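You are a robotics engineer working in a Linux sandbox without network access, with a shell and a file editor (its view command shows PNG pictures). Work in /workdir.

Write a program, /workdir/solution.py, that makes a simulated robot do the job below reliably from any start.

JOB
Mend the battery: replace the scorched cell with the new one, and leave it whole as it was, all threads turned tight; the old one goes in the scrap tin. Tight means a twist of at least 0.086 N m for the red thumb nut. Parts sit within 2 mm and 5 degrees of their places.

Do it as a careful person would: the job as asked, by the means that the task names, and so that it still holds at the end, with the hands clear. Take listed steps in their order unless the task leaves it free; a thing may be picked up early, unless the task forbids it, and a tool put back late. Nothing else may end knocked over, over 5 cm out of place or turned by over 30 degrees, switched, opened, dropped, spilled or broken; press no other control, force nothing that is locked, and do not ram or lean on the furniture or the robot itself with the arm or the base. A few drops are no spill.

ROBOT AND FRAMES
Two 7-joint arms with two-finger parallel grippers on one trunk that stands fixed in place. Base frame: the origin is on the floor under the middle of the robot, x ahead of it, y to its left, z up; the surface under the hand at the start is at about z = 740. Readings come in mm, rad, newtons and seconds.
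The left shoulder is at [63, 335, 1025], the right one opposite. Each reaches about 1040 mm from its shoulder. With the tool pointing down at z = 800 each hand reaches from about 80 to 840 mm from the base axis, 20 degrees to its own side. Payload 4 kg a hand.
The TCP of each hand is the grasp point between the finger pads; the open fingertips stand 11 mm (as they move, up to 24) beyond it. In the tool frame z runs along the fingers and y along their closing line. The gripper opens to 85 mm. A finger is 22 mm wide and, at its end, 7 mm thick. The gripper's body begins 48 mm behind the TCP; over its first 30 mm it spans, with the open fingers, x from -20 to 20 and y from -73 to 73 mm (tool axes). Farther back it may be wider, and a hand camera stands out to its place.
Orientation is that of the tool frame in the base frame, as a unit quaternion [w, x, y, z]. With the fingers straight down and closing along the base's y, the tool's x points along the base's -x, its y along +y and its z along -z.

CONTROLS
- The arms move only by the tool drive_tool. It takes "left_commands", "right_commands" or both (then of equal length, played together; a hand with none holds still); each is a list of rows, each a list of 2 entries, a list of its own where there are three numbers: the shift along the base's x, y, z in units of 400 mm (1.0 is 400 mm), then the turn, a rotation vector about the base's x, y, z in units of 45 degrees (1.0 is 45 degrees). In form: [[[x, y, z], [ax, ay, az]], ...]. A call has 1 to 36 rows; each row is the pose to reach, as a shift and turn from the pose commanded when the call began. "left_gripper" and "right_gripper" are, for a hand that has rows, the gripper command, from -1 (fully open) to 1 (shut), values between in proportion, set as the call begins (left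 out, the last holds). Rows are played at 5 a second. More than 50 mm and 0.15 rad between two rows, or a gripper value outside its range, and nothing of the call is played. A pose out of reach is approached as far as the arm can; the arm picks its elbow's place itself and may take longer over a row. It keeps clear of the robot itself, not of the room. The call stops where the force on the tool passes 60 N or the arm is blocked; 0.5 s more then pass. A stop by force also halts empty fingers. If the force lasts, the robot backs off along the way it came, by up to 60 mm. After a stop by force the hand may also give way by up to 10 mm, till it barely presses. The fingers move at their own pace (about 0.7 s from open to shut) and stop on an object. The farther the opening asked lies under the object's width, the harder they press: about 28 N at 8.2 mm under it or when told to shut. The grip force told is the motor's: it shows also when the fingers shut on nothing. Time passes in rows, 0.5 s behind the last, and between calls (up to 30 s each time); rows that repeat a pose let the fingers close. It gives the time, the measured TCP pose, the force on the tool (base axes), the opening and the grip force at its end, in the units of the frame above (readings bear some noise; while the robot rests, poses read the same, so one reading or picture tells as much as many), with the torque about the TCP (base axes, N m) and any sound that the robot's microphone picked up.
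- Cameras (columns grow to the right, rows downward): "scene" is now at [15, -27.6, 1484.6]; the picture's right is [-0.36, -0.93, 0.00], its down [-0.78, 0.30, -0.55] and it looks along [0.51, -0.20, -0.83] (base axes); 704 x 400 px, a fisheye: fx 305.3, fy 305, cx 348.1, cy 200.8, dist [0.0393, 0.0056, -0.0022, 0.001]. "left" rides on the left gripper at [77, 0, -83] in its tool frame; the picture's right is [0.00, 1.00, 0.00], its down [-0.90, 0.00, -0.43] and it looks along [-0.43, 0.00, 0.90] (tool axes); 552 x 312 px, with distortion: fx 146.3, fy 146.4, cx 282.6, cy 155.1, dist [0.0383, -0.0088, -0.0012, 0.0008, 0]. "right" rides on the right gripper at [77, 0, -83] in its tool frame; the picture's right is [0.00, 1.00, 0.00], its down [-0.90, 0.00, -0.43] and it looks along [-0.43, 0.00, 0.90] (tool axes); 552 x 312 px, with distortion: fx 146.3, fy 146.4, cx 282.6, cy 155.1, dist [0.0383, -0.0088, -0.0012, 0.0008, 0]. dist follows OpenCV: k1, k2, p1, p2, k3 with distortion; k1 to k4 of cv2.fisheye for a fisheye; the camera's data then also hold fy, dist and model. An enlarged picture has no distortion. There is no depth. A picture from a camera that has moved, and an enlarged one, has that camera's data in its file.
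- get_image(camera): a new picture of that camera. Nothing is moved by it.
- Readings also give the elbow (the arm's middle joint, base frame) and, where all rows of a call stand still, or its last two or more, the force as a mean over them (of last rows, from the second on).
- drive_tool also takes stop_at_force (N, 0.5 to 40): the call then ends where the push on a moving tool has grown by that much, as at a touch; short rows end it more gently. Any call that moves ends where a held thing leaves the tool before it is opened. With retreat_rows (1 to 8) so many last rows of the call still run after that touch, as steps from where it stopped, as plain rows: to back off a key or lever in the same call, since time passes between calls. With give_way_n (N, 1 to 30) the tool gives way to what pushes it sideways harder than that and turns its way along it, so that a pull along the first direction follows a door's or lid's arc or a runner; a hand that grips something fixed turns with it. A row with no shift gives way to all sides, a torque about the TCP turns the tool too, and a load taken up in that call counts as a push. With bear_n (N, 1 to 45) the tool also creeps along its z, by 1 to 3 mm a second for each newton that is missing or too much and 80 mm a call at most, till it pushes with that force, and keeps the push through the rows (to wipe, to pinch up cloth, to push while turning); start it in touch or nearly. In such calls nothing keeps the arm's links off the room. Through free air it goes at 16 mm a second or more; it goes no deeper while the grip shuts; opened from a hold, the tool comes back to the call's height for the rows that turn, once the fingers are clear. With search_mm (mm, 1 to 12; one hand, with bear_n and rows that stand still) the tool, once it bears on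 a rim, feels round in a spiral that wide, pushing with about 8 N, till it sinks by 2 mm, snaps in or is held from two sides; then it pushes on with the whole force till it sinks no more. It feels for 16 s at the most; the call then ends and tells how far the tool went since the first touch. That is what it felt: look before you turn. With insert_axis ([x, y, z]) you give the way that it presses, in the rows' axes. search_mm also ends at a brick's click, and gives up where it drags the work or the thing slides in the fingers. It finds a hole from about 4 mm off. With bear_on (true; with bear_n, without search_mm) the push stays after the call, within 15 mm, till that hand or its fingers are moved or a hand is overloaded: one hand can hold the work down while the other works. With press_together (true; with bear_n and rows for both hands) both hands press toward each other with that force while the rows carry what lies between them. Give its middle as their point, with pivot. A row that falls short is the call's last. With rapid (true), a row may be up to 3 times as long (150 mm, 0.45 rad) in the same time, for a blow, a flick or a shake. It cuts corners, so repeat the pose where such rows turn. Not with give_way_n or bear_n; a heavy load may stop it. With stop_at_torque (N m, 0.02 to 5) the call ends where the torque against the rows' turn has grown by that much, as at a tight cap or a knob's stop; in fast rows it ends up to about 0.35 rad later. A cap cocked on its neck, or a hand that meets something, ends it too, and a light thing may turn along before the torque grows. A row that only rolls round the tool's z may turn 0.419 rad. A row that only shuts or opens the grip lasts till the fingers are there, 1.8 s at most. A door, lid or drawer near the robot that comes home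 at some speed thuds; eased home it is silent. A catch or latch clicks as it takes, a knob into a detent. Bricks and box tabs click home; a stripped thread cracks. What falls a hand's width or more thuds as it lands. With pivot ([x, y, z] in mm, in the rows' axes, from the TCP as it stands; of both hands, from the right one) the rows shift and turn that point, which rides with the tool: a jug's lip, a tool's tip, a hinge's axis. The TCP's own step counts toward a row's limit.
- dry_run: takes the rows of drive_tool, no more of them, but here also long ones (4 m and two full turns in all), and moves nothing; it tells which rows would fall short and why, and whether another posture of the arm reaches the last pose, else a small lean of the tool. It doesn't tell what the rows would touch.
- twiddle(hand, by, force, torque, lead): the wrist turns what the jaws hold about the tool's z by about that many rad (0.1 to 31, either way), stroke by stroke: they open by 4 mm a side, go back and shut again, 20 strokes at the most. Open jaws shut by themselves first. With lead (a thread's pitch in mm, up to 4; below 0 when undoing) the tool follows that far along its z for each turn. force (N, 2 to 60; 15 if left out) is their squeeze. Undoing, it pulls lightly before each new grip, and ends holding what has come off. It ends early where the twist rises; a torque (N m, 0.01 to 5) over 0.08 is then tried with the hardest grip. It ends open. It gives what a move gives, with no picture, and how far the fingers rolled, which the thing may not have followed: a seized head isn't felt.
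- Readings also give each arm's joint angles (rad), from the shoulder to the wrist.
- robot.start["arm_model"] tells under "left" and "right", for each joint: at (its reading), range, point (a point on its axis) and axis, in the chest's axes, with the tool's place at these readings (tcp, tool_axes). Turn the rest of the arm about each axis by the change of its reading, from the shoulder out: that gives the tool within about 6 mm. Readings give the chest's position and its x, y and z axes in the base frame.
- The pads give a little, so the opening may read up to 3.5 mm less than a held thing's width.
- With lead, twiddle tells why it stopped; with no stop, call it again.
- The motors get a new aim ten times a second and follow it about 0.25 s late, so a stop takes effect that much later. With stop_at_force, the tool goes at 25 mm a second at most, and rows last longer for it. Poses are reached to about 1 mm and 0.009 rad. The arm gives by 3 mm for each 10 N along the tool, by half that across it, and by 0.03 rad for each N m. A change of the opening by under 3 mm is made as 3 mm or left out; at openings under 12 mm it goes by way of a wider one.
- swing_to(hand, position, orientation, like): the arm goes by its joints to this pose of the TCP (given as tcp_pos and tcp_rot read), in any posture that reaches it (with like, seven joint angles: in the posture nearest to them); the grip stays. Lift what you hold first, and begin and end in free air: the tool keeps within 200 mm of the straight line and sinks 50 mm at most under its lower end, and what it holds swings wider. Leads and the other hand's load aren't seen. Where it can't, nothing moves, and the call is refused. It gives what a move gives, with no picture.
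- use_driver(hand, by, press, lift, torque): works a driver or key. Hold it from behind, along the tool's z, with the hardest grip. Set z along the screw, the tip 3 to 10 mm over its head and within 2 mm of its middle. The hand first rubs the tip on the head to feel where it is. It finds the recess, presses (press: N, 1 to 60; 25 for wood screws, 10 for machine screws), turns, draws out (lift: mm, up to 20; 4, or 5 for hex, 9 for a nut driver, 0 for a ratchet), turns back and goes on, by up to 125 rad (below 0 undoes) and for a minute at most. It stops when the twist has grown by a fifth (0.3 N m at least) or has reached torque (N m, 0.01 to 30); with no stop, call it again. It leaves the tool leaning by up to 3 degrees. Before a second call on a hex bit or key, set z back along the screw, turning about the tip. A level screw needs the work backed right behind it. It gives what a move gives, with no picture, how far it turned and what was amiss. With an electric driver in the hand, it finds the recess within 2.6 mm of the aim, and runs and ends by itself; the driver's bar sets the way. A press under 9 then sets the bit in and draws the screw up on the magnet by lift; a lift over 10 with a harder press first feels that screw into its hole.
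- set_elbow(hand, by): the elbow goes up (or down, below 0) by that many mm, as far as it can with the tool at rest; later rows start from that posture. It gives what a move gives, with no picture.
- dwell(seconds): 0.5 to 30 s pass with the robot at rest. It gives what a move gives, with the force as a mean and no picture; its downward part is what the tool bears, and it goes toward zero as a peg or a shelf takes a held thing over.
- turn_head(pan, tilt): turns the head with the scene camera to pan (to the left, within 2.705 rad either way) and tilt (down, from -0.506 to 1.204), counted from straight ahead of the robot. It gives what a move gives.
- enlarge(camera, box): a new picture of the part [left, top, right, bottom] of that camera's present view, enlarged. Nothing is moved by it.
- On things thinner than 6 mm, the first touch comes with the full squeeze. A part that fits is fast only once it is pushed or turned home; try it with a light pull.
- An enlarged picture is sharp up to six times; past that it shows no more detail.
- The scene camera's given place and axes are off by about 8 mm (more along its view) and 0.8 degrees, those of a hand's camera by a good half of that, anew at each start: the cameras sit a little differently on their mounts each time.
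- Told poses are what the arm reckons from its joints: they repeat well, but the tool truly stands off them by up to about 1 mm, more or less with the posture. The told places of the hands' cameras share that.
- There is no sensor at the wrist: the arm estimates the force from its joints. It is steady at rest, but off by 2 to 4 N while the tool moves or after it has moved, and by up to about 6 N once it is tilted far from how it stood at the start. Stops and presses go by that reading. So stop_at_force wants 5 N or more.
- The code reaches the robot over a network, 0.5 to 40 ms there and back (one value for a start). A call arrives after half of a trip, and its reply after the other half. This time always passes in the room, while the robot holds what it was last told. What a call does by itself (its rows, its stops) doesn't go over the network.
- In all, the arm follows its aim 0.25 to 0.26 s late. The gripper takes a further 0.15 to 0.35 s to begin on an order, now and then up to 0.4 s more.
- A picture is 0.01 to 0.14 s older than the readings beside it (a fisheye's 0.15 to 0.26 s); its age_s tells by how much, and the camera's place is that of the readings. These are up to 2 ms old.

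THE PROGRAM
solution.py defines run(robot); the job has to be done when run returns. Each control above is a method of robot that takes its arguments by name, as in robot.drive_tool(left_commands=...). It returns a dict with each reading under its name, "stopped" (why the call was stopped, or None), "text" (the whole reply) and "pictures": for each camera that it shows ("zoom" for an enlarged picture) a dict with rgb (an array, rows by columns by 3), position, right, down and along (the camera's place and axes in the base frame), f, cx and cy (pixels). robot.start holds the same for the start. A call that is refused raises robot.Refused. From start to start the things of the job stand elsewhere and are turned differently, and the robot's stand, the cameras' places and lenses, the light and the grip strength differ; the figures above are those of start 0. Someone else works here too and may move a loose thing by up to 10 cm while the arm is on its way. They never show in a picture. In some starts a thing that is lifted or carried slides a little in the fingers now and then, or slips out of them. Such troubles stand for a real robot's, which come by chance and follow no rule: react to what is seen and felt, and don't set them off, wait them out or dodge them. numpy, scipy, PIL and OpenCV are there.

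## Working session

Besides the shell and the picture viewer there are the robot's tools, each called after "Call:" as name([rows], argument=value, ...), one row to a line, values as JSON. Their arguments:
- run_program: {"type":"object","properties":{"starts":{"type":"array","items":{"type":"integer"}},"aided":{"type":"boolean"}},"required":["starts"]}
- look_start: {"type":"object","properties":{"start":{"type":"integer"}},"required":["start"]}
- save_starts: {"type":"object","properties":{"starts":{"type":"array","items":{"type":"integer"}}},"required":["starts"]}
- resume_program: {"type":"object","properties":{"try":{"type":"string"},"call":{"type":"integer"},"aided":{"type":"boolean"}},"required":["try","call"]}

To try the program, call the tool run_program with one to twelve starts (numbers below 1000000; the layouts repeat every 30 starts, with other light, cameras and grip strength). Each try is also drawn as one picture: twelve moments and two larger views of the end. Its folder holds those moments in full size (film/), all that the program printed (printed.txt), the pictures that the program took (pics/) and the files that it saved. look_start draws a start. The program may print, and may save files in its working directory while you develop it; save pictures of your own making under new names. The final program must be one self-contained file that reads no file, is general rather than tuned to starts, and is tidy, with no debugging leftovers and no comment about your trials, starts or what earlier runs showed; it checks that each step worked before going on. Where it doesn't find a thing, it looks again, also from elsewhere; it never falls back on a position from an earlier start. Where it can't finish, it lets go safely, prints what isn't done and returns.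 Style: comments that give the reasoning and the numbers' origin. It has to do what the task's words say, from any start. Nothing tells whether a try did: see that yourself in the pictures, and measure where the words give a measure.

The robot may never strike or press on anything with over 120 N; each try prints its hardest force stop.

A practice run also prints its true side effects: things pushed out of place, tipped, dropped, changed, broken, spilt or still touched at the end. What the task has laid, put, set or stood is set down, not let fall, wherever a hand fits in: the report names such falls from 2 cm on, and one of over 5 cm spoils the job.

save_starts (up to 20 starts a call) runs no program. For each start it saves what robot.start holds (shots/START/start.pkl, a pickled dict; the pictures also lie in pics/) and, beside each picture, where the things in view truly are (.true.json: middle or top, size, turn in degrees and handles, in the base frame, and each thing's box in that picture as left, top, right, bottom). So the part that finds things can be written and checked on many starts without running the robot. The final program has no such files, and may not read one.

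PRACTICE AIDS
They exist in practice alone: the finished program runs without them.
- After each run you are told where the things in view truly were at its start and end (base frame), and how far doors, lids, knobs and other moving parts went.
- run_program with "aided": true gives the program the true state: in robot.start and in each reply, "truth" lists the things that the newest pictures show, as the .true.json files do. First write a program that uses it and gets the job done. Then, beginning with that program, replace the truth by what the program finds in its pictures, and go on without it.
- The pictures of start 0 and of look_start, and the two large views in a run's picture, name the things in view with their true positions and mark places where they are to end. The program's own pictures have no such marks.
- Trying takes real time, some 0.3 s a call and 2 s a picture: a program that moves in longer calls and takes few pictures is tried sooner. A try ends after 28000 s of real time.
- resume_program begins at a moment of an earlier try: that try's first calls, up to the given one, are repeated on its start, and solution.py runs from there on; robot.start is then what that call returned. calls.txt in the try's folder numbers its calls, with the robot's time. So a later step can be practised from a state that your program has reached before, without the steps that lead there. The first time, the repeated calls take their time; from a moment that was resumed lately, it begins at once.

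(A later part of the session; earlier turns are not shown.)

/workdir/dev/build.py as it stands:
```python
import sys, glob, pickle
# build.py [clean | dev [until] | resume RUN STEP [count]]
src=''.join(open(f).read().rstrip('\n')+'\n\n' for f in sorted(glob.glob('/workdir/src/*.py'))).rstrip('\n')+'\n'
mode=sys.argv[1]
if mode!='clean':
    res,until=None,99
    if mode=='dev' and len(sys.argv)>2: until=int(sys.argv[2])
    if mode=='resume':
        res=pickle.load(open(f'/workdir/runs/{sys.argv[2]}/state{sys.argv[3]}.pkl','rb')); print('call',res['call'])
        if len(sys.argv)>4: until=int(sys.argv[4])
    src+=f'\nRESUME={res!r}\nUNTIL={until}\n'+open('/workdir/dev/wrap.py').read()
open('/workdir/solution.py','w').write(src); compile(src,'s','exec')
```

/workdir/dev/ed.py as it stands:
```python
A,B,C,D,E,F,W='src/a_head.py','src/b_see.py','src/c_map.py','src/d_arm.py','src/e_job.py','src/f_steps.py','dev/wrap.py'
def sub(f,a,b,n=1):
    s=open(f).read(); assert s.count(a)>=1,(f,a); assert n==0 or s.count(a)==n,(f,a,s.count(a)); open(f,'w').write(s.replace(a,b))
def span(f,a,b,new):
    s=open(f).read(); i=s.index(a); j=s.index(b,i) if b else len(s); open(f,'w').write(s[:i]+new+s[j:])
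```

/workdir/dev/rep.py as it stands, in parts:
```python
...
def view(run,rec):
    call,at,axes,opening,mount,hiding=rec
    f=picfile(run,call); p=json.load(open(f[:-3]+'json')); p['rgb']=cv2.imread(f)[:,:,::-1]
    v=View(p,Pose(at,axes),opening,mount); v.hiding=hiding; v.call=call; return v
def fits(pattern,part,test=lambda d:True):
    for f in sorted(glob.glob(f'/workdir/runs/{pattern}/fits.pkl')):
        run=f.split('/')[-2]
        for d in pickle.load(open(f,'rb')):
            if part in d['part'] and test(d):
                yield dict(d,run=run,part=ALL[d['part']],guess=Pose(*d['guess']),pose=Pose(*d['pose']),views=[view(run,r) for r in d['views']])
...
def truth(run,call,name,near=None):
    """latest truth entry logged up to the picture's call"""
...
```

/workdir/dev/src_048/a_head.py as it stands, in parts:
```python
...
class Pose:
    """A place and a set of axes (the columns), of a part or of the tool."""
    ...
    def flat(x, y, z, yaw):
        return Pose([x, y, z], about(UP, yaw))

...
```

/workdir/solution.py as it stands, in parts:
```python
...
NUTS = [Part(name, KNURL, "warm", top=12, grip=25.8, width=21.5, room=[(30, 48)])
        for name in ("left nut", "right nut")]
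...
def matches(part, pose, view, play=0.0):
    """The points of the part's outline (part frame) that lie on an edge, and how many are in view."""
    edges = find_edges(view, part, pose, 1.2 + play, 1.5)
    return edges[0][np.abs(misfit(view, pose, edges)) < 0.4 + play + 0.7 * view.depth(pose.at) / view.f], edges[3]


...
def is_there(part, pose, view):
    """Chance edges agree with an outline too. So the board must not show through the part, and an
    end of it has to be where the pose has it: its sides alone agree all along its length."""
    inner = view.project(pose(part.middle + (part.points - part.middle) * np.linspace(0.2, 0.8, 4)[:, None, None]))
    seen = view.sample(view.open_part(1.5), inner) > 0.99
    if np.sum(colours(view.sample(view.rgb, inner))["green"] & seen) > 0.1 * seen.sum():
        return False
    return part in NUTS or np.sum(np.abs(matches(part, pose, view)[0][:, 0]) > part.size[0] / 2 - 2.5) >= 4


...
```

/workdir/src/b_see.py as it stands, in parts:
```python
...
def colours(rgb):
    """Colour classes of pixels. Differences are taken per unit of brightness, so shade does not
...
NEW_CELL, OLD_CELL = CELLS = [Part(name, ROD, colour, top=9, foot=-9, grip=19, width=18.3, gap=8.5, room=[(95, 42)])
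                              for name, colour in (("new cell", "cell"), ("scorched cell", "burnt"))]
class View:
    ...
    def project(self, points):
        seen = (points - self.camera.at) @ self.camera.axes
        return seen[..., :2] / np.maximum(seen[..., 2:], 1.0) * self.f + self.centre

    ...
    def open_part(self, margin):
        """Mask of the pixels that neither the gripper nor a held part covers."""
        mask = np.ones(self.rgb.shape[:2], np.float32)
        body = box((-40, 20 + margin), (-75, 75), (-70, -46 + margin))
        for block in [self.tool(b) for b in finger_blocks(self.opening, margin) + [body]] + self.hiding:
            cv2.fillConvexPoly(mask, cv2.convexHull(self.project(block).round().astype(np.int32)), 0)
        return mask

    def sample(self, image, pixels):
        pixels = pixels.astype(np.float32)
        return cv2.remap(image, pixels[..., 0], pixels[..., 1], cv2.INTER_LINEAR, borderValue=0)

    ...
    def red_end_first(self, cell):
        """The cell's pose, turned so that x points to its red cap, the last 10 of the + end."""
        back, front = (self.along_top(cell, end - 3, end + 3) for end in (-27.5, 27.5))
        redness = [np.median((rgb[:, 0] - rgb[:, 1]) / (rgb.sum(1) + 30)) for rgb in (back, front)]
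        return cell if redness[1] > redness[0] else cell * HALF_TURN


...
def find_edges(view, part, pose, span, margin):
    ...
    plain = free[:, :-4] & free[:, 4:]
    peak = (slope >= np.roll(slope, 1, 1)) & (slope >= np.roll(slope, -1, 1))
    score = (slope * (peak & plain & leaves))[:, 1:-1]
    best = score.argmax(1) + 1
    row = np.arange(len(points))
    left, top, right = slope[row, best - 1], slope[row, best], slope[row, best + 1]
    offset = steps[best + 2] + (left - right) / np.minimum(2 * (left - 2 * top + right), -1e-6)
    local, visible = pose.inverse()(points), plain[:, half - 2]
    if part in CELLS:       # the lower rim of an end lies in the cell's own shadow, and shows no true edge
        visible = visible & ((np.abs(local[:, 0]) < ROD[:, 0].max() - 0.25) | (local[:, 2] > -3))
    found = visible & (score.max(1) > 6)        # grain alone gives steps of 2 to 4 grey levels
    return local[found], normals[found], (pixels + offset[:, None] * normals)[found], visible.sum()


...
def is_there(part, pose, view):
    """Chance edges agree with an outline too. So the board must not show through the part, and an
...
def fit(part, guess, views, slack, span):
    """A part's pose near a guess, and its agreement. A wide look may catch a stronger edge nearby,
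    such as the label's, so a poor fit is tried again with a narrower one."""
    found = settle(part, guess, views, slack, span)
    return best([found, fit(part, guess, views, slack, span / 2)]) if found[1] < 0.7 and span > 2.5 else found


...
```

View /workdir/v/a.png

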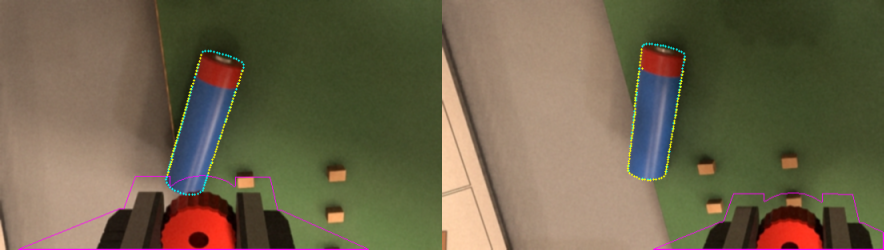

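```bash
cd /workdir && cat > /tmp/d.py <<'EOF'
exec(open('/workdir/dev/rep.py').read())
def solid(part,pose,view):
    inner = view.project(pose(part.middle + (part.points - part.middle) * np.linspace(0.2, 0.8, 4)[:, None, None]))
    seen = view.sample(view.open_part(1.5), inner) > 0.99
    return not np.sum(colours(view.sample(view.rgb, inner))["green"] & seen) > 0.1 * seen.sum()
for d in fits('0[234][0-9]_*','cell',lambda d:len(d['views'])==2 and d['q']<.6):
    part=d['part']; p,q=fit(part,d['guess'],d['views'],d['slack'],d['span']); v=d['views'][0]; pp=v.red_end_first(p)*Pose.flat(.75,0,0,0)
    if q>.35: print(part.name,d['run'],v.call,pp.at.round(),'q%.2f'%q,'solid',int(solid(part,pp,v)),'there',[int(is_there(part,pp,w)) for w in d['views']],truth(d['run'],d['views'][-1].call,'cell' if part is NEW_CELL else 'old',p.at))
EOF
python3 /tmp/d.py
```

```text
new cell 027_start29 307 [ 559. -396.  759.] q0.61 solid 1 there [1, 0] [ 560. -380.  759.  178.   11.]
new cell 029_start11 375 [ 430. -563.  778.] q0.35 solid 1 there [1, 1] [ 430. -563.  778. -168.   29.]
new cell 029_start11 394 [ 430. -563.  779.] q0.46 solid 1 there [1, 1] [ 430. -563.  778. -168.   29.]
new cell 029_start11 408 [ 430. -563.  778.] q0.37 solid 1 there [1, 1] [ 430. -563.  778. -168.   29.]
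new cell 029_start11 412 [ 430. -563.  778.] q0.40 solid 1 there [1, 1] [ 430. -563.  778. -168.   29.]
new cell 029_start11 416 [ 430. -563.  778.] q0.39 solid 1 there [1, 1] [ 430. -563.  778. -168.   29.]
new cell 029_start11 444 [ 430. -564.  780.] q0.37 solid 1 there [1, 1] [ 430. -563.  778. -168.   29.]
new cell 029_start11 448 [ 430. -563.  778.] q0.38 solid 1 there [1, 1] [ 430. -563.  778. -168.   29.]
new cell 029_start11 452 [ 430. -563.  778.] q0.38 solid 1 there [1, 1] [ 430. -563.  778. -168.   29.]
new cell 029_start11 482 [ 430. -563.  779.] q0.40 solid 1 there [1, 1] [ 430. -563.  778. -168.   29.]
new cell 029_start11 490 [ 430. -564.  779.] q0.38 solid 1 there [1, 1] [ 430. -563.  778. -168.   29.]
new cell 029_start11 504 [ 430. -564.  779.] q0.38 solid 1 there [1, 1] [ 430. -563.  778. -168.   29.]
new cell 029_start11 508 [ 430. -564.  779.] q0.39 solid 1 there [1, 1] [ 430. -563.  778. -168.   29.]
new cell 029_start11 512 [ 430. -563.  778.] q0.40 solid 1 there [1, 1] [ 430. -563.  778. -168.   29.]
new cell 029_start11 516 [ 430. -563.  779.] q0.37 solid 1 there [1, 1] [ 430. -563.  778. -168.   29.]
new cell 029_start11 520 [ 430. -563.  778.] q0.38 solid 1 there [1, 1] [ 430. -563.  778. -168.   29.]
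new cell 029_start11 524 [ 430. -564.  779.] q0.36 solid 1 there [1, 1] [ 430. -563.  778. -168.   29.]
new cell 029_start11 538 [ 430. -564.  778.] q0.37 solid 1 there [1, 1] [ 430. -563.  778. -168.   29.]
new cell 029_start11 542 [ 430. -563.  778.] q0.38 solid 1 there [1, 1] [ 430. -563.  778. -168.   29.]
new cell 029_start11 588 [ 430. -563.  778.] q0.39 solid 1 there [1, 1] [ 430. -563.  778. -168.   29.]
new cell 029_start11 592 [ 430. -563.  778.] q0.40 solid 1 there [1, 1] [ 430. -563.  778. -168.   29.]
new cell 029_start11 596 [ 430. -563.  778.] q0.37 solid 1 there [1, 1] [ 430. -563.  778. -168.   29.]
new cell 029_start11 612 [ 430. -564.  778.] q0.39 solid 1 there [1, 1] [ 430. -563.  778. -168.   29.]
new cell 029_start11 620 [ 430. -563.  778.] q0.40 solid 1 there [1, 1] [ 430. -563.  778. -168.   29.]
new cell 029_start11 628 [ 430. -564.  779.] q0.37 solid 1 there [1, 1] [ 430. -563.  778. -168.   29.]
new cell 029_start11 632 [ 430. -563.  779.] q0.38 solid 1 there [1, 1] [ 430. -563.  778. -168.   29.]
new cell 029_start11 654 [ 430. -564.  778.] q0.40 solid 1 there [1, 1] [ 430. -563.  778. -168.   29.]
new cell 029_start11 658 [ 430. -564.  779.] q0.35 solid 1 there [1, 1] [ 430. -563.  778. -168.   29.]
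new cell 029_start11 662 [ 430. -563.  778.] q0.37 solid 1 there [1, 1] [ 430. -563.  778. -168.   29.]
new cell 029_start11 666 [ 430. -563.  779.] q0.41 solid 1 there [1, 1] [ 430. -563.  778. -168.   29.]
new cell 029_start11 670 [ 430. -563.  778.] q0.36 solid 1 there [1, 1] [ 430. -563.  778. -168.   29.]
new cell 029_start11 692 [ 430. -564.  778.] q0.38 solid 1 there [1, 0] [ 430. -563.  778. -168.   29.]
new cell 029_start11 696 [ 430. -564.  778.] q0.42 solid 1 there [1, 1] [ 430. -563.  778. -168.   29.]
scorched cell 029_start5 624 [ 344. -653.  750.] q0.43 solid 1 there [1, 0] [ 382. -483.  778.   16.  102.]
scorched cell 029_start5 628 [ 366. -654.  754.] q0.42 solid 1 there [0, 0] [ 382. -483.  778.   16.  102.]
new cell 032_start97 368 [ 456. -319.  760.] q0.63 solid 0 there [0, 0] [ 442. -321.  759.  -84.   11.]
scorched cell 036_start140 411 [ 537. -357.  764.] q0.57 solid 1 there [1, 1] [ 537. -357.  763. -141.   18.]
scorched cell 036_start140 474 [ 536. -357.  762.] q0.61 solid 1 there [1, 1] [ 536. -358.  763. -141.   19.]
scorched cell 036_start140 539 [ 536. -358.  763.] q0.61 solid 1 there [1, 1] [ 536. -357.  763. -142.   19.]
```

```bash
cd /workdir && python3 - <<'EOF'
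exec(open('dev/ed.py').read())
sub(B,"    if part in CELLS:       # the lower rim of an end lies in the cell's own shadow, and shows no true edge\n",
      "    if part in CELLS:       # its end faces are bare metal, so the colour stops short of their lower rim\n")
sub(B,'''    """Chance edges agree with an outline too. So the board must not show through the part, and an
    end of it has to be where the pose has it: its sides alone agree all along its length."""''',
'''    """Chance edges agree with an outline too. So the board must not show through the part, and an
    end of it has to be where the pose has it: its sides alone agree all along its length. For the
    nuts and the new cell, their bright colour is proof enough."""''')
sub(B,'''    return part in NUTS or np.sum(np.abs(matches(part, pose, view)[0][:, 0]) > part.size[0] / 2 - 2.5) >= 4
''','''    at_ends = np.abs(matches(part, pose, view)[0][:, 0]) > part.size[0] / 2 - 2.5
    return part in (NEW_CELL, *NUTS) or at_ends.sum() >= 4
''')
EOF
python3 dev/build.py clean && cp -r src dev/src_051 && awk 'length>120{print FILENAME": "FNR": "length}' solution.py; diff solution.py runs/050_start187/solution.py; python3 /tmp/d.py | tail -3
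```

```text
289,291c289
<     local, visible = pose.inverse()(points), plain[:, half - 2]
<     if part in CELLS:       # its end faces are bare metal, so the colour stops short of their lower rim
<         visible = visible & ((np.abs(local[:, 0]) < ROD[:, 0].max() - 0.25) | (local[:, 2] > -3))
---
>     visible = plain[:, half - 2]
293c291,292
<     return local[found], normals[found], (pixels + offset[:, None] * normals)[found], visible.sum()
---
>     return (pose.inverse()(points[found]), normals[found],
>             (pixels + offset[:, None] * normals)[found], visible.sum())
329,330c328
<     end of it has to be where the pose has it: its sides alone agree all along its length. For the
<     nuts and the new cell, their bright colour is proof enough."""
---
>     end of it has to be where the pose has it: its sides alone agree all along its length."""
335,336c333
<     at_ends = np.abs(matches(part, pose, view)[0][:, 0]) > part.size[0] / 2 - 2.5
<     return part in (NEW_CELL, *NUTS) or at_ends.sum() >= 4
---
>     return part in NUTS or np.sum(np.abs(matches(part, pose, view)[0][:, 0]) > part.size[0] / 2 - 2.5) >= 4
scorched cell 036_start140 411 [ 537. -357.  764.] q0.57 solid 1 there [1, 1] [ 537. -357.  763. -141.   18.]
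scorched cell 036_start140 474 [ 536. -357.  762.] q0.61 solid 1 there [1, 1] [ 536. -358.  763. -141.   19.]
scorched cell 036_start140 539 [ 536. -358.  763.] q0.61 solid 1 there [1, 1] [ 536. -357.  763. -142.   19.]
```

Call:
run_program(starts=[197,198,199,200,201,202,204,205,206,210,218,220])

```text
start 197: the program ran to its end; ended at 1181 s after 578 calls; force stops 0; side effects: none; picture: runs/051_start197/film.png
truly, at the start (base frame, mm): battery case middle [495.0, -547.0, 772.0], turned -81.0 degrees; battery case lid middle [495.0, -547.0, 797.0], turned -81.0 degrees; cell middle [600.0, -540.0, 759.0], turned 2.0 degrees; red thumb nut middle [485.0, -486.0, 793.0], turned -81.0 degrees; red thumb nut middle [504.0, -608.0, 793.0], turned -81.0 degrees; scrap tin top [482.0, -364.0, 754.0], turned 32.0 degrees; mailer front wall middle [387.0, 0.0, 741.0], turned to 0.0 degrees (shut 90.0, open 0.0); mailer right front ear middle [388.0, -110.0, 741.0], turned to -0.0 degrees (shut 90.0, open 0.0); mailer middle [475.0, 0.0, 741.0], turned -90.0 degrees; green kit board middle [549.0, -500.0, 748.0], turned -89.0 degrees; mailer right outer wall middle [475.0, -120.0, 741.0], turned to -0.0 degrees (shut 90.0, open 0.0); mailer left front ear middle [388.0, 110.0, 741.0], turned to -0.0 degrees (shut 90.0, open 0.0); mailer right wall top middle [475.0, -155.0, 741.0], turned to 0.0 degrees (shut 90.0, open 0.0); mailer left outer wall middle [475.0, 120.0, 741.0], turned to -0.0 degrees (shut 90.0, open 0.0); mailer right inner wall middle [475.0, -189.0, 741.0], turned to 0.0 degrees (shut 90.0, open 0.0); mailer back wall middle [563.0, 0.0, 741.0], turned to -0.0 degrees (shut 90.0, open 0.0)
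truly, at the end (base frame, mm): battery case middle [496.0, -550.0, 772.0], turned -80.0 degrees; battery case lid middle [496.0, -551.0, 797.0], turned -80.0 degrees; cell middle [496.0, -551.0, 765.0], turned -79.0 degrees; red thumb nut middle [484.0, -489.0, 793.0], turned 67.0 degrees; red thumb nut middle [507.0, -611.0, 793.0], turned 83.0 degrees; scorched cell middle [482.0, -365.0, 763.0], turned -59.0 degrees; scrap tin top [482.0, -365.0, 754.0], turned 32.0 degrees; green kit board middle [549.0, -500.0, 748.0], turned -89.0 degrees; scrap tin middle [482.0, -365.0, 761.0], turned 32.0 degrees; mailer left front ear middle [388.0, 110.0, 741.0], turned to -0.0 degrees (shut 90.0, open 0.0); label middle [575.0, -240.0, 816.0], turned -90.0 degrees; mailer front wall middle [387.0, 0.0, 741.0], turned to 0.0 degrees (shut 90.0, open 0.0); mailer left outer wall middle [475.0, 120.0, 741.0], turned to -0.0 degrees (shut 90.0, open 0.0); mailer left wall top middle [475.0, 155.0, 741.0], turned to 0.0 degrees (shut 90.0, open 0.0); battery leaflet middle [837.0, -453.0, 873.0], turned -92.0 degrees; mailer left inner wall middle [475.0, 189.0, 741.0], turned to 0.0 degrees (shut 90.0, open 0.0)
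truly, parts that move: mailer front wall turns from 90 (shut) to 0 (open) degrees: 0 at the start, 0 to 0 on the way, 0 at the end; mailer right front ear turns from 90 (shut) to 0 (open) degrees: -0 at the start, -0 to -0 on the way, -0 at the end; mailer right outer wall turns from 90 (shut) to 0 (open) degrees: -0 at the start, -0 to -0 on the way, -0 at the end; mailer left front ear turns from 90 (shut) to 0 (open) degrees: -0 at the start, -0 to -0 on the way, -0 at the end; mailer right wall top turns from 90 (shut) to 0 (open) degrees: 0 at the start, 0 to 0 on the way, 0 at the end; mailer left outer wall turns from 90 (shut) to 0 (open) degrees: -0 at the start, -0 to -0 on the way, -0 at the end; mailer right inner wall turns from 90 (shut) to 0 (open) degrees: 0 at the start, 0 to 0 on the way, 0 at the end; mailer back wall turns from 90 (shut) to 0 (open) degrees: -0 at the start, -0 to -0 on the way, -0 at the end
The battery is mended.

start 198: the program ran to its end; ended at 1172 s after 574 calls; force stops 0; side effects: none; picture: runs/051_start198/film.png
truly, at the start (base frame, mm): battery case middle [454.0, -508.0, 772.0], turned -79.0 degrees; battery case lid middle [454.0, -508.0, 797.0], turned -79.0 degrees; cell middle [654.0, -397.0, 754.0], turned 141.0 degrees; red thumb nut middle [443.0, -447.0, 793.0], turned -79.0 degrees; red thumb nut middle [466.0, -569.0, 793.0], turned -79.0 degrees; scrap tin top [575.0, -586.0, 754.0], turned -93.0 degrees; mailer right front ear middle [338.0, -60.0, 741.0], turned to -0.0 degrees (shut 90.0, open 0.0); mailer front wall middle [337.0, 50.0, 741.0], turned to 0.0 degrees (shut 90.0, open 0.0); mailer right outer wall middle [425.0, -70.0, 741.0], turned to -0.0 degrees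 (shut 90.0, open 0.0); mailer middle [425.0, 50.0, 741.0], turned -90.0 degrees; green kit board middle [479.0, -482.0, 748.0], turned -93.0 degrees; mailer right wall top middle [425.0, -105.0, 741.0], turned to 0.0 degrees (shut 90.0, open 0.0); mailer right inner wall middle [425.0, -139.0, 741.0], turned to 0.0 degrees (shut 90.0, open 0.0); label middle [525.0, -190.0, 816.0], turned -90.0 degrees; mailer right back ear middle [512.0, -60.0, 741.0], turned to 0.0 degrees (shut 90.0, open 0.0); mailer back wall middle [513.0, 50.0, 741.0], turned to -0.0 degrees (shut 90.0, open 0.0)
truly, at the end (base frame, mm): battery case middle [456.0, -513.0, 772.0], turned -82.0 degrees; battery case lid middle [456.0, -512.0, 797.0], turned -82.0 degrees; cell middle [456.0, -513.0, 765.0], turned -81.0 degrees; red thumb nut middle [447.0, -451.0, 793.0], turned 65.0 degrees; red thumb nut middle [465.0, -574.0, 793.0], turned 59.0 degrees; scorched cell middle [572.0, -588.0, 763.0], turned 178.0 degrees; scrap tin top [574.0, -586.0, 754.0], turned -92.0 degrees; green kit board middle [480.0, -482.0, 748.0], turned -93.0 degrees; scrap tin middle [574.0, -586.0, 761.0], turned -92.0 degrees; mailer front wall middle [337.0, 50.0, 741.0], turned to 0.0 degrees (shut 90.0, open 0.0); mailer left front ear middle [338.0, 160.0, 741.0], turned to -0.0 degrees (shut 90.0, open 0.0); mailer middle [425.0, 50.0, 741.0], turned -90.0 degrees; mailer left outer wall middle [425.0, 170.0, 741.0], turned to -0.0 degrees (shut 90.0, open 0.0); mailer left wall top middle [425.0, 205.0, 741.0], turned to 0.0 degrees (shut 90.0, open 0.0); mailer back wall middle [513.0, 50.0, 741.0], turned to -0.0 degrees (shut 90.0, open 0.0); mailer left inner wall middle [425.0, 239.0, 741.0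], turned to 0.0 degrees (shut 90.0, open 0.0)
truly, parts that move: mailer right front ear turns from 90 (shut) to 0 (open) degrees: -0 at the start, -0 to -0 on the way, -0 at the end; mailer front wall turns from 90 (shut) to 0 (open) degrees: 0 at the start, 0 to 0 on the way, 0 at the end; mailer right outer wall turns from 90 (shut) to 0 (open) degrees: -0 at the start, -0 to -0 on the way, -0 at the end; mailer right wall top turns from 90 (shut) to 0 (open) degrees: 0 at the start, 0 to 0 on the way, 0 at the end; mailer right inner wall turns from 90 (shut) to 0 (open) degrees: 0 at the start, 0 to 0 on the way, 0 at the end; mailer right back ear turns from 90 (shut) to 0 (open) degrees: 0 at the start, 0 to 0 on the way, 0 at the end; mailer back wall turns from 90 (shut) to 0 (open) degrees: -0 at the start, -0 to -0 on the way, -0 at the end; mailer left front ear turns from 90 (shut) to 0 (open) degrees: -0 at the start, -0 to -0 on the way, -0 at the end
put on the lid: something is in the fingers' way
The battery is mended.

start 199: the program ran to its end; ended at 1160 s after 569 calls; force stops 0; side effects: none; picture: runs/051_start199/film.png
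truly, at the start (base frame, mm): battery case middle [389.0, -516.0, 772.0], turned -63.0 degrees; battery case lid middle [389.0, -516.0, 797.0], turned -63.0 degrees; cell middle [498.0, -559.0, 759.0], turned -177.0 degrees; red thumb nut middle [361.0, -461.0, 793.0], turned -63.0 degrees; red thumb nut middle [418.0, -571.0, 793.0], turned -63.0 degrees; scrap tin top [587.0, -515.0, 754.0], turned -117.0 degrees; green kit board middle [449.0, -493.0, 748.0], turned -81.0 degrees; mailer right front ear middle [338.0, -60.0, 741.0], turned to -0.0 degrees (shut 90.0, open 0.0); mailer front wall middle [337.0, 50.0, 741.0], turned to 0.0 degrees (shut 90.0, open 0.0); mailer middle [425.0, 50.0, 741.0], turned -90.0 degrees; mailer right outer wall middle [425.0, -70.0, 741.0], turned to -0.0 degrees (shut 90.0, open 0.0); label middle [525.0, -190.0, 816.0], turned -90.0 degrees; mailer right wall top middle [425.0, -105.0, 741.0], turned to 0.0 degrees (shut 90.0, open 0.0); mailer right inner wall middle [425.0, -139.0, 741.0], turned to 0.0 degrees (shut 90.0, open 0.0); mailer right back ear middle [512.0, -60.0, 741.0], turned to 0.0 degrees (shut 90.0, open 0.0); mailer back wall middle [513.0, 50.0, 741.0], turned to -0.0 degrees (shut 90.0, open 0.0)
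truly, at the end (base frame, mm): battery case middle [385.0, -510.0, 772.0], turned -69.0 degrees; battery case lid middle [386.0, -509.0, 797.0], turned -69.0 degrees; cell middle [385.0, -510.0, 765.0], turned -69.0 degrees; red thumb nut middle [363.0, -452.0, 793.0], turned 86.0 degrees; red thumb nut middle [407.0, -567.0, 793.0], turned -132.0 degrees; scorched cell middle [590.0, -517.0, 763.0], turned 154.0 degrees; scrap tin top [586.0, -515.0, 754.0], turned -116.0 degrees; green kit board middle [449.0, -493.0, 748.0], turned -81.0 degrees; scrap tin middle [586.0, -515.0, 761.0], turned -116.0 degrees; mailer front wall middle [337.0, 50.0, 741.0], turned to 0.0 degrees (shut 90.0, open 0.0); mailer middle [425.0, 50.0, 741.0], turned -90.0 degrees; mailer left front ear middle [338.0, 160.0, 741.0], turned to -0.0 degrees (shut 90.0, open 0.0); mailer left outer wall middle [425.0, 170.0, 741.0], turned to -0.0 degrees (shut 90.0, open 0.0); mailer left wall top middle [425.0, 205.0, 741.0], turned to 0.0 degrees (shut 90.0, open 0.0); mailer back wall middle [513.0, 50.0, 741.0], turned to -0.0 degrees (shut 90.0, open 0.0); mailer left inner wall middle [425.0, 239.0, 741.0], turned to 0.0 degrees (shut 90.0, open 0.0)
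truly, parts that move: mailer right front ear turns from 90 (shut) to 0 (open) degrees: -0 at the start, -0 to -0 on the way, -0 at the end; mailer front wall turns from 90 (shut) to 0 (open) degrees: 0 at the start, 0 to 0 on the way, 0 at the end; mailer right outer wall turns from 90 (shut) to 0 (open) degrees: -0 at the start, -0 to -0 on the way, -0 at the end; mailer right wall top turns from 90 (shut) to 0 (open) degrees: 0 at the start, 0 to 0 on the way, 0 at the end; mailer right inner wall turns from 90 (shut) to 0 (open) degrees: 0 at the start, 0 to 0 on the way, 0 at the end; mailer right back ear turns from 90 (shut) to 0 (open) degrees: 0 at the start, 0 to 0 on the way, 0 at the end; mailer back wall turns from 90 (shut) to 0 (open) degrees: -0 at the start, -0 to -0 on the way, -0 at the end; mailer left front ear turns from 90 (shut) to 0 (open) degrees: -0 at the start, -0 to -0 on the way, -0 at the end
screw on the right nut: the right nut is no longer where it was seen
The battery is mended.

start 200: the program ran to its end; ended at 1204 s after 595 calls; force stops 0; side effects: none; picture: runs/051_start200/film.png
truly, at the start (base frame, mm): battery case middle [430.0, -407.0, 772.0], turned -95.0 degrees; battery case lid middle [430.0, -407.0, 797.0], turned -95.0 degrees; cell middle [449.0, -602.0, 759.0], turned 34.0 degrees; red thumb nut middle [436.0, -345.0, 793.0], turned -95.0 degrees; red thumb nut middle [425.0, -469.0, 793.0], turned -95.0 degrees; scrap tin top [592.0, -448.0, 754.0], turned 119.0 degrees; green kit board middle [471.0, -451.0, 748.0], turned -91.0 degrees; scrap tin middle [592.0, -448.0, 761.0], turned 119.0 degrees; mailer right front ear middle [338.0, -60.0, 741.0], turned to -0.0 degrees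 (shut 90.0, open 0.0); mailer right outer wall middle [425.0, -70.0, 741.0], turned to -0.0 degrees (shut 90.0, open 0.0); mailer front wall middle [337.0, 50.0, 741.0], turned to 0.0 degrees (shut 90.0, open 0.0); mailer right wall top middle [425.0, -105.0, 741.0], turned to 0.0 degrees (shut 90.0, open 0.0); mailer middle [425.0, 50.0, 741.0], turned -90.0 degrees; label middle [525.0, -190.0, 816.0], turned -90.0 degrees; mailer right inner wall middle [425.0, -139.0, 741.0], turned to 0.0 degrees (shut 90.0, open 0.0); mailer right back ear middle [512.0, -60.0, 741.0], turned to 0.0 degrees (shut 90.0, open 0.0)
truly, at the end (base frame, mm): battery case middle [432.0, -404.0, 772.0], turned -96.0 degrees; battery case lid middle [432.0, -403.0, 797.0], turned -96.0 degrees; cell middle [432.0, -404.0, 765.0], turned -95.0 degrees; red thumb nut middle [439.0, -342.0, 793.0], turned 23.0 degrees; red thumb nut middle [426.0, -465.0, 793.0], turned 57.0 degrees; scorched cell middle [584.0, -453.0, 763.0], turned -151.0 degrees; scrap tin top [591.0, -448.0, 754.0], turned 119.0 degrees; green kit board middle [471.0, -451.0, 748.0], turned -91.0 degrees; scrap tin middle [591.0, -448.0, 761.0], turned 119.0 degrees; mailer front wall middle [337.0, 50.0, 741.0], turned to 0.0 degrees (shut 90.0, open 0.0); mailer left front ear middle [338.0, 160.0, 741.0], turned to -0.0 degrees (shut 90.0, open 0.0); mailer middle [425.0, 50.0, 741.0], turned -90.0 degrees; mailer left outer wall middle [425.0, 170.0, 741.0], turned to -0.0 degrees (shut 90.0, open 0.0); label middle [525.0, -190.0, 816.0], turned -90.0 degrees; mailer left wall top middle [425.0, 205.0, 741.0], turned to 0.0 degrees (shut 90.0, open 0.0); battery leaflet middle [766.0, -425.0, 873.0], turned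 -89.0 degrees
truly, parts that move: mailer right front ear turns from 90 (shut) to 0 (open) degrees: -0 at the start, -0 to -0 on the way, -0 at the end; mailer right outer wall turns from 90 (shut) to 0 (open) degrees: -0 at the start, -0 to -0 on the way, -0 at the end; mailer front wall turns from 90 (shut) to 0 (open) degrees: 0 at the start, 0 to 0 on the way, 0 at the end; mailer right wall top turns from 90 (shut) to 0 (open) degrees: 0 at the start, 0 to 0 on the way, 0 at the end; mailer right inner wall turns from 90 (shut) to 0 (open) degrees: 0 at the start, 0 to 0 on the way, 0 at the end; mailer right back ear turns from 90 (shut) to 0 (open) degrees: 0 at the start, 0 to 0 on the way, 0 at the end; mailer left front ear turns from 90 (shut) to 0 (open) degrees: -0 at the start, -0 to -0 on the way, -0 at the end; mailer left outer wall turns from 90 (shut) to 0 (open) degrees: -0 at the start, -0 to -0 on the way, -0 at the end
put on the clamp bar: the clamp bar is no longer where it was seen
The battery is mended.

start 201: the program ran to its end; ended at 1195 s after 576 calls; force stops 0; side effects: none; picture: runs/051_start201/film.png
truly, at the start (base frame, mm): battery case middle [431.0, -534.0, 772.0], turned -82.0 degrees; battery case lid middle [431.0, -534.0, 797.0], turned -82.0 degrees; cell middle [419.0, -401.0, 759.0], turned 72.0 degrees; red thumb nut middle [422.0, -473.0, 793.0], turned -82.0 degrees; red thumb nut middle [440.0, -595.0, 793.0], turned -82.0 degrees; scrap tin top [592.0, -481.0, 754.0], turned -147.0 degrees; green kit board middle [462.0, -467.0, 748.0], turned -97.0 degrees; scrap tin middle [592.0, -481.0, 761.0], turned -147.0 degrees; mailer front wall middle [337.0, 50.0, 741.0], turned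 to 0.0 degrees (shut 90.0, open 0.0); mailer right front ear middle [338.0, -60.0, 741.0], turned to -0.0 degrees (shut 90.0, open 0.0); mailer middle [425.0, 50.0, 741.0], turned -90.0 degrees; mailer right outer wall middle [425.0, -70.0, 741.0], turned to -0.0 degrees (shut 90.0, open 0.0); label middle [525.0, -190.0, 816.0], turned -90.0 degrees; mailer right wall top middle [425.0, -105.0, 741.0], turned to 0.0 degrees (shut 90.0, open 0.0); mailer back wall middle [513.0, 50.0, 741.0], turned to -0.0 degrees (shut 90.0, open 0.0); mailer right inner wall middle [425.0, -139.0, 741.0], turned to 0.0 degrees (shut 90.0, open 0.0)
truly, at the end (base frame, mm): battery case middle [431.0, -520.0, 772.0], turned -83.0 degrees; battery case lid middle [431.0, -520.0, 797.0], turned -83.0 degrees; cell middle [431.0, -520.0, 765.0], turned -83.0 degrees; red thumb nut middle [423.0, -458.0, 793.0], turned 68.0 degrees; red thumb nut middle [439.0, -581.0, 793.0], turned 53.0 degrees; scorched cell middle [588.0, -474.0, 763.0], turned -57.0 degrees; scrap tin top [592.0, -481.0, 754.0], turned -147.0 degrees; green kit board middle [462.0, -467.0, 748.0], turned -97.0 degrees; scrap tin middle [592.0, -481.0, 761.0], turned -147.0 degrees; mailer front wall middle [337.0, 50.0, 741.0], turned to 0.0 degrees (shut 90.0, open 0.0); mailer left front ear middle [338.0, 160.0, 741.0], turned to -0.0 degrees (shut 90.0, open 0.0); mailer middle [425.0, 50.0, 741.0], turned -90.0 degrees; mailer left outer wall middle [425.0, 170.0, 741.0], turned to -0.0 degrees (shut 90.0, open 0.0); mailer left wall top middle [425.0, 205.0, 741.0], turned to 0.0 degrees (shut 90.0, open 0.0); label middle [525.0, -190.0, 816.0], turned -90.0 degrees; mailer back wall middle [513.0,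 50.0, 741.0], turned to -0.0 degrees (shut 90.0, open 0.0)
truly, parts that move: mailer front wall turns from 90 (shut) to 0 (open) degrees: 0 at the start, 0 to 0 on the way, 0 at the end; mailer right front ear turns from 90 (shut) to 0 (open) degrees: -0 at the start, -0 to -0 on the way, -0 at the end; mailer right outer wall turns from 90 (shut) to 0 (open) degrees: -0 at the start, -0 to -0 on the way, -0 at the end; mailer right wall top turns from 90 (shut) to 0 (open) degrees: 0 at the start, 0 to 0 on the way, 0 at the end; mailer back wall turns from 90 (shut) to 0 (open) degrees: -0 at the start, -0 to -0 on the way, -0 at the end; mailer right inner wall turns from 90 (shut) to 0 (open) degrees: 0 at the start, 0 to 0 on the way, 0 at the end; mailer left front ear turns from 90 (shut) to 0 (open) degrees: -0 at the start, -0 to -0 on the way, -0 at the end; mailer left outer wall turns from 90 (shut) to 0 (open) degrees: -0 at the start, -0 to -0 on the way, -0 at the end
The battery is mended.

start 202: the program ran to its end; ended at 1191 s after 582 calls; force stops 0; side effects: none; picture: runs/051_start202/film.png
truly, at the start (base frame, mm): battery case middle [450.0, -403.0, 772.0], turned -56.0 degrees; battery case lid middle [450.0, -403.0, 797.0], turned -56.0 degrees; cell middle [693.0, -315.0, 749.0], turned 27.0 degrees; red thumb nut middle [415.0, -352.0, 793.0], turned -56.0 degrees; red thumb nut middle [484.0, -455.0, 793.0], turned -56.0 degrees; scrap tin top [594.0, -453.0, 754.0], turned -95.0 degrees; label middle [525.0, -190.0, 816.0], turned -90.0 degrees; mailer right outer wall middle [425.0, -70.0, 741.0], turned to -0.0 degrees (shut 90.0, open 0.0); mailer right wall top middle [425.0, -105.0, 741.0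], turned to 0.0 degrees (shut 90.0, open 0.0); mailer right back ear middle [512.0, -60.0, 741.0], turned to 0.0 degrees (shut 90.0, open 0.0); mailer right inner wall middle [425.0, -139.0, 741.0], turned to 0.0 degrees (shut 90.0, open 0.0); label feeder middle [586.0, -190.0, 777.0], turned -90.0 degrees; mailer right front ear middle [338.0, -60.0, 741.0], turned to -0.0 degrees (shut 90.0, open 0.0); mailer middle [425.0, 50.0, 741.0], turned -90.0 degrees; mailer back wall middle [513.0, 50.0, 741.0], turned to -0.0 degrees (shut 90.0, open 0.0); green kit board middle [477.0, -458.0, 748.0], turned -93.0 degrees
truly, at the end (base frame, mm): battery case middle [441.0, -402.0, 772.0], turned -56.0 degrees; battery case lid middle [441.0, -402.0, 797.0], turned -55.0 degrees; cell middle [441.0, -402.0, 765.0], turned -56.0 degrees; red thumb nut middle [406.0, -351.0, 793.0], turned 83.0 degrees; red thumb nut middle [476.0, -453.0, 793.0], turned 99.0 degrees; scorched cell middle [594.0, -453.0, 763.0], turned -5.0 degrees; scrap tin top [594.0, -453.0, 754.0], turned -96.0 degrees; green kit board middle [477.0, -458.0, 748.0], turned -93.0 degrees; scrap tin middle [594.0, -453.0, 761.0], turned -96.0 degrees; mailer front wall middle [337.0, 50.0, 741.0], turned to 0.0 degrees (shut 90.0, open 0.0); mailer middle [425.0, 50.0, 741.0], turned -90.0 degrees; mailer left front ear middle [338.0, 160.0, 741.0], turned to -0.0 degrees (shut 90.0, open 0.0); mailer left outer wall middle [425.0, 170.0, 741.0], turned to -0.0 degrees (shut 90.0, open 0.0); mailer left wall top middle [425.0, 205.0, 741.0], turned to 0.0 degrees (shut 90.0, open 0.0); label middle [525.0, -190.0, 816.0], turned -90.0 degrees; mailer back wall middle [513.0, 50.0, 741.0], turned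 to -0.0 degrees (shut 90.0, open 0.0)
truly, parts that move: mailer right outer wall turns from 90 (shut) to 0 (open) degrees: -0 at the start, -0 to -0 on the way, -0 at the end; mailer right wall top turns from 90 (shut) to 0 (open) degrees: 0 at the start, 0 to 0 on the way, 0 at the end; mailer right back ear turns from 90 (shut) to 0 (open) degrees: 0 at the start, 0 to 0 on the way, 0 at the end; mailer right inner wall turns from 90 (shut) to 0 (open) degrees: 0 at the start, 0 to 0 on the way, 0 at the end; mailer right front ear turns from 90 (shut) to 0 (open) degrees: -0 at the start, -0 to -0 on the way, -0 at the end; mailer back wall turns from 90 (shut) to 0 (open) degrees: -0 at the start, -0 to -0 on the way, -0 at the end; mailer front wall turns from 90 (shut) to 0 (open) degrees: 0 at the start, 0 to 0 on the way, 0 at the end; mailer left front ear turns from 90 (shut) to 0 (open) degrees: -0 at the start, -0 to -0 on the way, -0 at the end
put the scorched cell in the tin: it slipped out of the fingers
The battery is mended.

start 204: the program ran to its end; ended at 1132 s after 553 calls; force stops 0; side effects: none; picture: runs/051_start204/film.png
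truly, at the start (base frame, mm): battery case middle [429.0, -412.0, 772.0], turned -65.0 degrees; battery case lid middle [429.0, -412.0, 797.0], turned -65.0 degrees; cell middle [586.0, -438.0, 759.0], turned 163.0 degrees; red thumb nut middle [403.0, -356.0, 793.0], turned -65.0 degrees; red thumb nut middle [454.0, -469.0, 793.0], turned -65.0 degrees; scrap tin top [492.0, -560.0, 754.0], turned 152.0 degrees; label middle [525.0, -190.0, 816.0], turned -90.0 degrees; scrap tin middle [492.0, -560.0, 761.0], turned 152.0 degrees; label feeder middle [586.0, -190.0, 777.0], turned -90.0 degrees; mailer right back ear middle [512.0, -60.0, 741.0], turned to 0.0 degrees (shut 90.0, open 0.0); mailer right lid wing middle [600.0, -50.0, 741.0], turned to 0.0 degrees (shut 90.0, open 0.0); mailer right outer wall middle [425.0, -70.0, 741.0], turned to -0.0 degrees (shut 90.0, open 0.0); mailer right wall top middle [425.0, -105.0, 741.0], turned to 0.0 degrees (shut 90.0, open 0.0); green kit board middle [461.0, -469.0, 748.0], turned -81.0 degrees; mailer back wall middle [513.0, 50.0, 741.0], turned to -0.0 degrees (shut 90.0, open 0.0); mailer right inner wall middle [425.0, -139.0, 741.0], turned to 0.0 degrees (shut 90.0, open 0.0)
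truly, at the end (base frame, mm): battery case middle [427.0, -398.0, 772.0], turned -66.0 degrees; battery case lid middle [427.0, -398.0, 797.0], turned -66.0 degrees; cell middle [427.0, -398.0, 765.0], turned -66.0 degrees; red thumb nut middle [402.0, -342.0, 793.0], turned 113.0 degrees; red thumb nut middle [453.0, -455.0, 793.0], turned 70.0 degrees; scorched cell middle [484.0, -572.0, 763.0], turned 63.0 degrees; scrap tin top [492.0, -560.0, 754.0], turned 152.0 degrees; green kit board middle [461.0, -469.0, 748.0], turned -81.0 degrees; scrap tin middle [492.0, -560.0, 761.0], turned 152.0 degrees; mailer front wall middle [337.0, 50.0, 741.0], turned to 0.0 degrees (shut 90.0, open 0.0); mailer middle [425.0, 50.0, 741.0], turned -90.0 degrees; mailer left front ear middle [338.0, 160.0, 741.0], turned to -0.0 degrees (shut 90.0, open 0.0); mailer left outer wall middle [425.0, 170.0, 741.0], turned to -0.0 degrees (shut 90.0, open 0.0); mailer left wall top middle [425.0, 205.0, 741.0], turned to 0.0 degrees (shut 90.0, open 0.0); mailer back wall middle [513.0, 50.0, 741.0], turned to -0.0 degrees (shut 90.0, open 0.0); label middle [525.0, -190.0, 816.0], turned -90.0 degrees
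truly, parts that move: mailer right back ear turns from 90 (shut) to 0 (open) degrees: 0 at the start, 0 to 0 on the way, 0 at the end; mailer right lid wing turns from 90 (shut) to 0 (open) degrees: 0 at the start, 0 to 0 on the way, 0 at the end; mailer right outer wall turns from 90 (shut) to 0 (open) degrees: -0 at the start, -0 to -0 on the way, -0 at the end; mailer right wall top turns from 90 (shut) to 0 (open) degrees: 0 at the start, 0 to 0 on the way, 0 at the end; mailer back wall turns from 90 (shut) to 0 (open) degrees: -0 at the start, -0 to -0 on the way, -0 at the end; mailer right inner wall turns from 90 (shut) to 0 (open) degrees: 0 at the start, 0 to 0 on the way, 0 at the end; mailer front wall turns from 90 (shut) to 0 (open) degrees: 0 at the start, 0 to 0 on the way, 0 at the end; mailer left front ear turns from 90 (shut) to 0 (open) degrees: -0 at the start, -0 to -0 on the way, -0 at the end
The battery is mended.

start 205: the program ran to its end; ended at 1140 s after 560 calls; force stops 0; side effects: none; picture: runs/051_start205/film.png
truly, at the start (base frame, mm): battery case middle [400.0, -446.0, 772.0], turned -64.0 degrees; battery case lid middle [400.0, -446.0, 797.0], turned -64.0 degrees; cell middle [566.0, -313.0, 759.0], turned 6.0 degrees; red thumb nut middle [373.0, -390.0, 793.0], turned -64.0 degrees; red thumb nut middle [427.0, -502.0, 793.0], turned -64.0 degrees; scrap tin top [527.0, -504.0, 754.0], turned -89.0 degrees; label middle [475.0, -140.0, 816.0], turned -90.0 degrees; label feeder middle [536.0, -140.0, 777.0], turned -90.0 degrees; scrap tin middle [527.0, -504.0, 761.0], turned -89.0 degrees; mailer right back ear middle [462.0, -10.0, 741.0], turned to 0.0 degrees (shut 90.0, open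 0.0); mailer right inner wall middle [375.0, -89.0, 741.0], turned to 0.0 degrees (shut 90.0, open 0.0); mailer right wall top middle [375.0, -55.0, 741.0], turned to 0.0 degrees (shut 90.0, open 0.0); microcontroller middle [375.0, -162.0, 748.0], turned -4.0 degrees; mailer right outer wall middle [375.0, -20.0, 741.0], turned to -0.0 degrees (shut 90.0, open 0.0); mailer right lid wing middle [550.0, 0.0, 741.0], turned to 0.0 degrees (shut 90.0, open 0.0); battery leaflet middle [702.0, -438.0, 873.0], turned -92.0 degrees
truly, at the end (base frame, mm): battery case middle [404.0, -443.0, 772.0], turned -65.0 degrees; battery case lid middle [404.0, -442.0, 797.0], turned -65.0 degrees; cell middle [404.0, -443.0, 765.0], turned -65.0 degrees; red thumb nut middle [378.0, -387.0, 793.0], turned 76.0 degrees; red thumb nut middle [430.0, -499.0, 793.0], turned 92.0 degrees; scorched cell middle [527.0, -505.0, 763.0], turned -179.0 degrees; scrap tin top [527.0, -504.0, 754.0], turned -89.0 degrees; green kit board middle [425.0, -405.0, 748.0], turned -89.0 degrees; scrap tin middle [527.0, -504.0, 761.0], turned -89.0 degrees; mailer middle [375.0, 100.0, 741.0], turned -90.0 degrees; mailer front wall middle [287.0, 100.0, 741.0], turned to 0.0 degrees (shut 90.0, open 0.0); mailer back wall middle [463.0, 100.0, 741.0], turned to -0.0 degrees (shut 90.0, open 0.0); battery leaflet middle [702.0, -438.0, 873.0], turned -92.0 degrees; label middle [475.0, -140.0, 816.0], turned -90.0 degrees; mailer left outer wall middle [375.0, 220.0, 741.0], turned to -0.0 degrees (shut 90.0, open 0.0); mailer right outer wall middle [375.0, -20.0, 741.0], turned to -0.0 degrees (shut 90.0, open 0.0)
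truly, parts that move: mailer right back ear turns from 90 (shut) to 0 (open) degrees: 0 at the start, 0 to 0 on the way, 0 at the end; mailer right inner wall turns from 90 (shut) to 0 (open) degrees: 0 at the start, 0 to 0 on the way, 0 at the end; mailer right wall top turns from 90 (shut) to 0 (open) degrees: 0 at the start, 0 to 0 on the way, 0 at the end; mailer right outer wall turns from 90 (shut) to 0 (open) degrees: -0 at the start, -0 to -0 on the way, -0 at the end; mailer right lid wing turns from 90 (shut) to 0 (open) degrees: 0 at the start, 0 to 0 on the way, 0 at the end; mailer front wall turns from 90 (shut) to 0 (open) degrees: 0 at the start, 0 to 0 on the way, 0 at the end; mailer back wall turns from 90 (shut) to 0 (open) degrees: -0 at the start, -0 to -0 on the way, -0 at the end; mailer left outer wall turns from 90 (shut) to 0 (open) degrees: -0 at the start, -0 to -0 on the way, -0 at the end
The battery is mended.

start 206: the program ran to its end; ended at 1149 s after 557 calls; force stops 0; side effects: none; picture: runs/051_start206/film.png
truly, at the start (base frame, mm): battery case middle [397.0, -331.0, 772.0], turned -86.0 degrees; battery case lid middle [397.0, -331.0, 797.0], turned -86.0 degrees; cell middle [495.0, -364.0, 759.0], turned 79.0 degrees; red thumb nut middle [392.0, -269.0, 793.0], turned -86.0 degrees; red thumb nut middle [402.0, -393.0, 793.0], turned -86.0 degrees; scrap tin top [466.0, -514.0, 754.0], turned -115.0 degrees; label middle [475.0, -140.0, 816.0], turned -90.0 degrees; label feeder middle [536.0, -140.0, 777.0], turned -90.0 degrees; scrap tin middle [466.0, -514.0, 761.0], turned -115.0 degrees; mailer right lid wing middle [550.0, 0.0, 741.0], turned to 0.0 degrees (shut 90.0,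 open 0.0); mailer right back ear middle [462.0, -10.0, 741.0], turned to 0.0 degrees (shut 90.0, open 0.0); mailer lid middle [549.0, 100.0, 741.0], turned to -0.0 degrees (shut 90.0, open 0.0); green kit board middle [433.0, -410.0, 748.0], turned -93.0 degrees; mailer leaflet middle [786.0, 100.0, 873.0], turned -90.0 degrees; mailer back wall middle [463.0, 100.0, 741.0], turned to -0.0 degrees (shut 90.0, open 0.0); mailer tuck flap middle [632.0, 100.0, 741.0], turned to -0.0 degrees (shut 90.0, open 0.0)
truly, at the end (base frame, mm): battery case middle [407.0, -338.0, 772.0], turned -84.0 degrees; battery case lid middle [406.0, -339.0, 797.0], turned -84.0 degrees; cell middle [407.0, -338.0, 765.0], turned -84.0 degrees; red thumb nut middle [400.0, -277.0, 793.0], turned 75.0 degrees; red thumb nut middle [413.0, -400.0, 793.0], turned 63.0 degrees; scorched cell middle [467.0, -515.0, 763.0], turned 155.0 degrees; scrap tin top [467.0, -514.0, 754.0], turned -115.0 degrees; green kit board middle [433.0, -410.0, 748.0], turned -93.0 degrees; scrap tin middle [467.0, -514.0, 761.0], turned -115.0 degrees; mailer middle [375.0, 100.0, 741.0], turned -90.0 degrees; mailer front wall middle [287.0, 100.0, 741.0], turned to 0.0 degrees (shut 90.0, open 0.0); mailer back wall middle [463.0, 100.0, 741.0], turned to -0.0 degrees (shut 90.0, open 0.0); mailer right outer wall middle [375.0, -20.0, 741.0], turned to -0.0 degrees (shut 90.0, open 0.0); mailer left outer wall middle [375.0, 220.0, 741.0], turned to -0.0 degrees (shut 90.0, open 0.0); label middle [475.0, -140.0, 816.0], turned -90.0 degrees; mailer right front ear middle [288.0, -10.0, 741.0], turned to -0.0 degrees (shut 90.0, open 0.0)
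truly, parts that move: mailer right lid wing turns from 90 (shut) to 0 (open) degrees: 0 at the start, 0 to 0 on the way, 0 at the end; mailer right back ear turns from 90 (shut) to 0 (open) degrees: 0 at the start, 0 to 0 on the way, 0 at the end; mailer lid turns from 90 (shut) to 0 (open) degrees: -0 at the start, -0 to -0 on the way, -0 at the end; mailer back wall turns from 90 (shut) to 0 (open) degrees: -0 at the start, -0 to -0 on the way, -0 at the end; mailer tuck flap turns from 90 (shut) to 0 (open) degrees: -0 at the start, -0 to -0 on the way, -0 at the end; mailer front wall turns from 90 (shut) to 0 (open) degrees: 0 at the start, 0 to 0 on the way, 0 at the end; mailer right outer wall turns from 90 (shut) to 0 (open) degrees: -0 at the start, -0 to -0 on the way, -0 at the end; mailer left outer wall turns from 90 (shut) to 0 (open) degrees: -0 at the start, -0 to -0 on the way, -0 at the end
The battery is mended.

start 210: the program ran to its end; ended at 1143 s after 557 calls; force stops 0; side effects: none; picture: runs/051_start210/film.png
truly, at the start (base frame, mm): battery case middle [400.0, -468.0, 772.0], turned -85.0 degrees; battery case lid middle [400.0, -468.0, 797.0], turned -85.0 degrees; cell middle [535.0, -355.0, 759.0], turned 88.0 degrees; red thumb nut middle [395.0, -406.0, 793.0], turned -85.0 degrees; red thumb nut middle [406.0, -530.0, 793.0], turned -85.0 degrees; scrap tin top [516.0, -570.0, 754.0], turned -133.0 degrees; label middle [525.0, -190.0, 816.0], turned -90.0 degrees; label feeder middle [586.0, -190.0, 777.0], turned -90.0 degrees; mailer right back ear middle [512.0, -60.0, 741.0], turned to 0.0 degrees (shut 90.0, open 0.0); mailer right lid wing middle [600.0, -50.0, 741.0], turned to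 0.0 degrees (shut 90.0, open 0.0); mailer right outer wall middle [425.0, -70.0, 741.0], turned to -0.0 degrees (shut 90.0, open 0.0); mailer back wall middle [513.0, 50.0, 741.0], turned to -0.0 degrees (shut 90.0, open 0.0); mailer right wall top middle [425.0, -105.0, 741.0], turned to 0.0 degrees (shut 90.0, open 0.0); mailer lid middle [599.0, 50.0, 741.0], turned to -0.0 degrees (shut 90.0, open 0.0); mailer right inner wall middle [425.0, -139.0, 741.0], turned to 0.0 degrees (shut 90.0, open 0.0); scrap tin middle [516.0, -570.0, 761.0], turned -133.0 degrees
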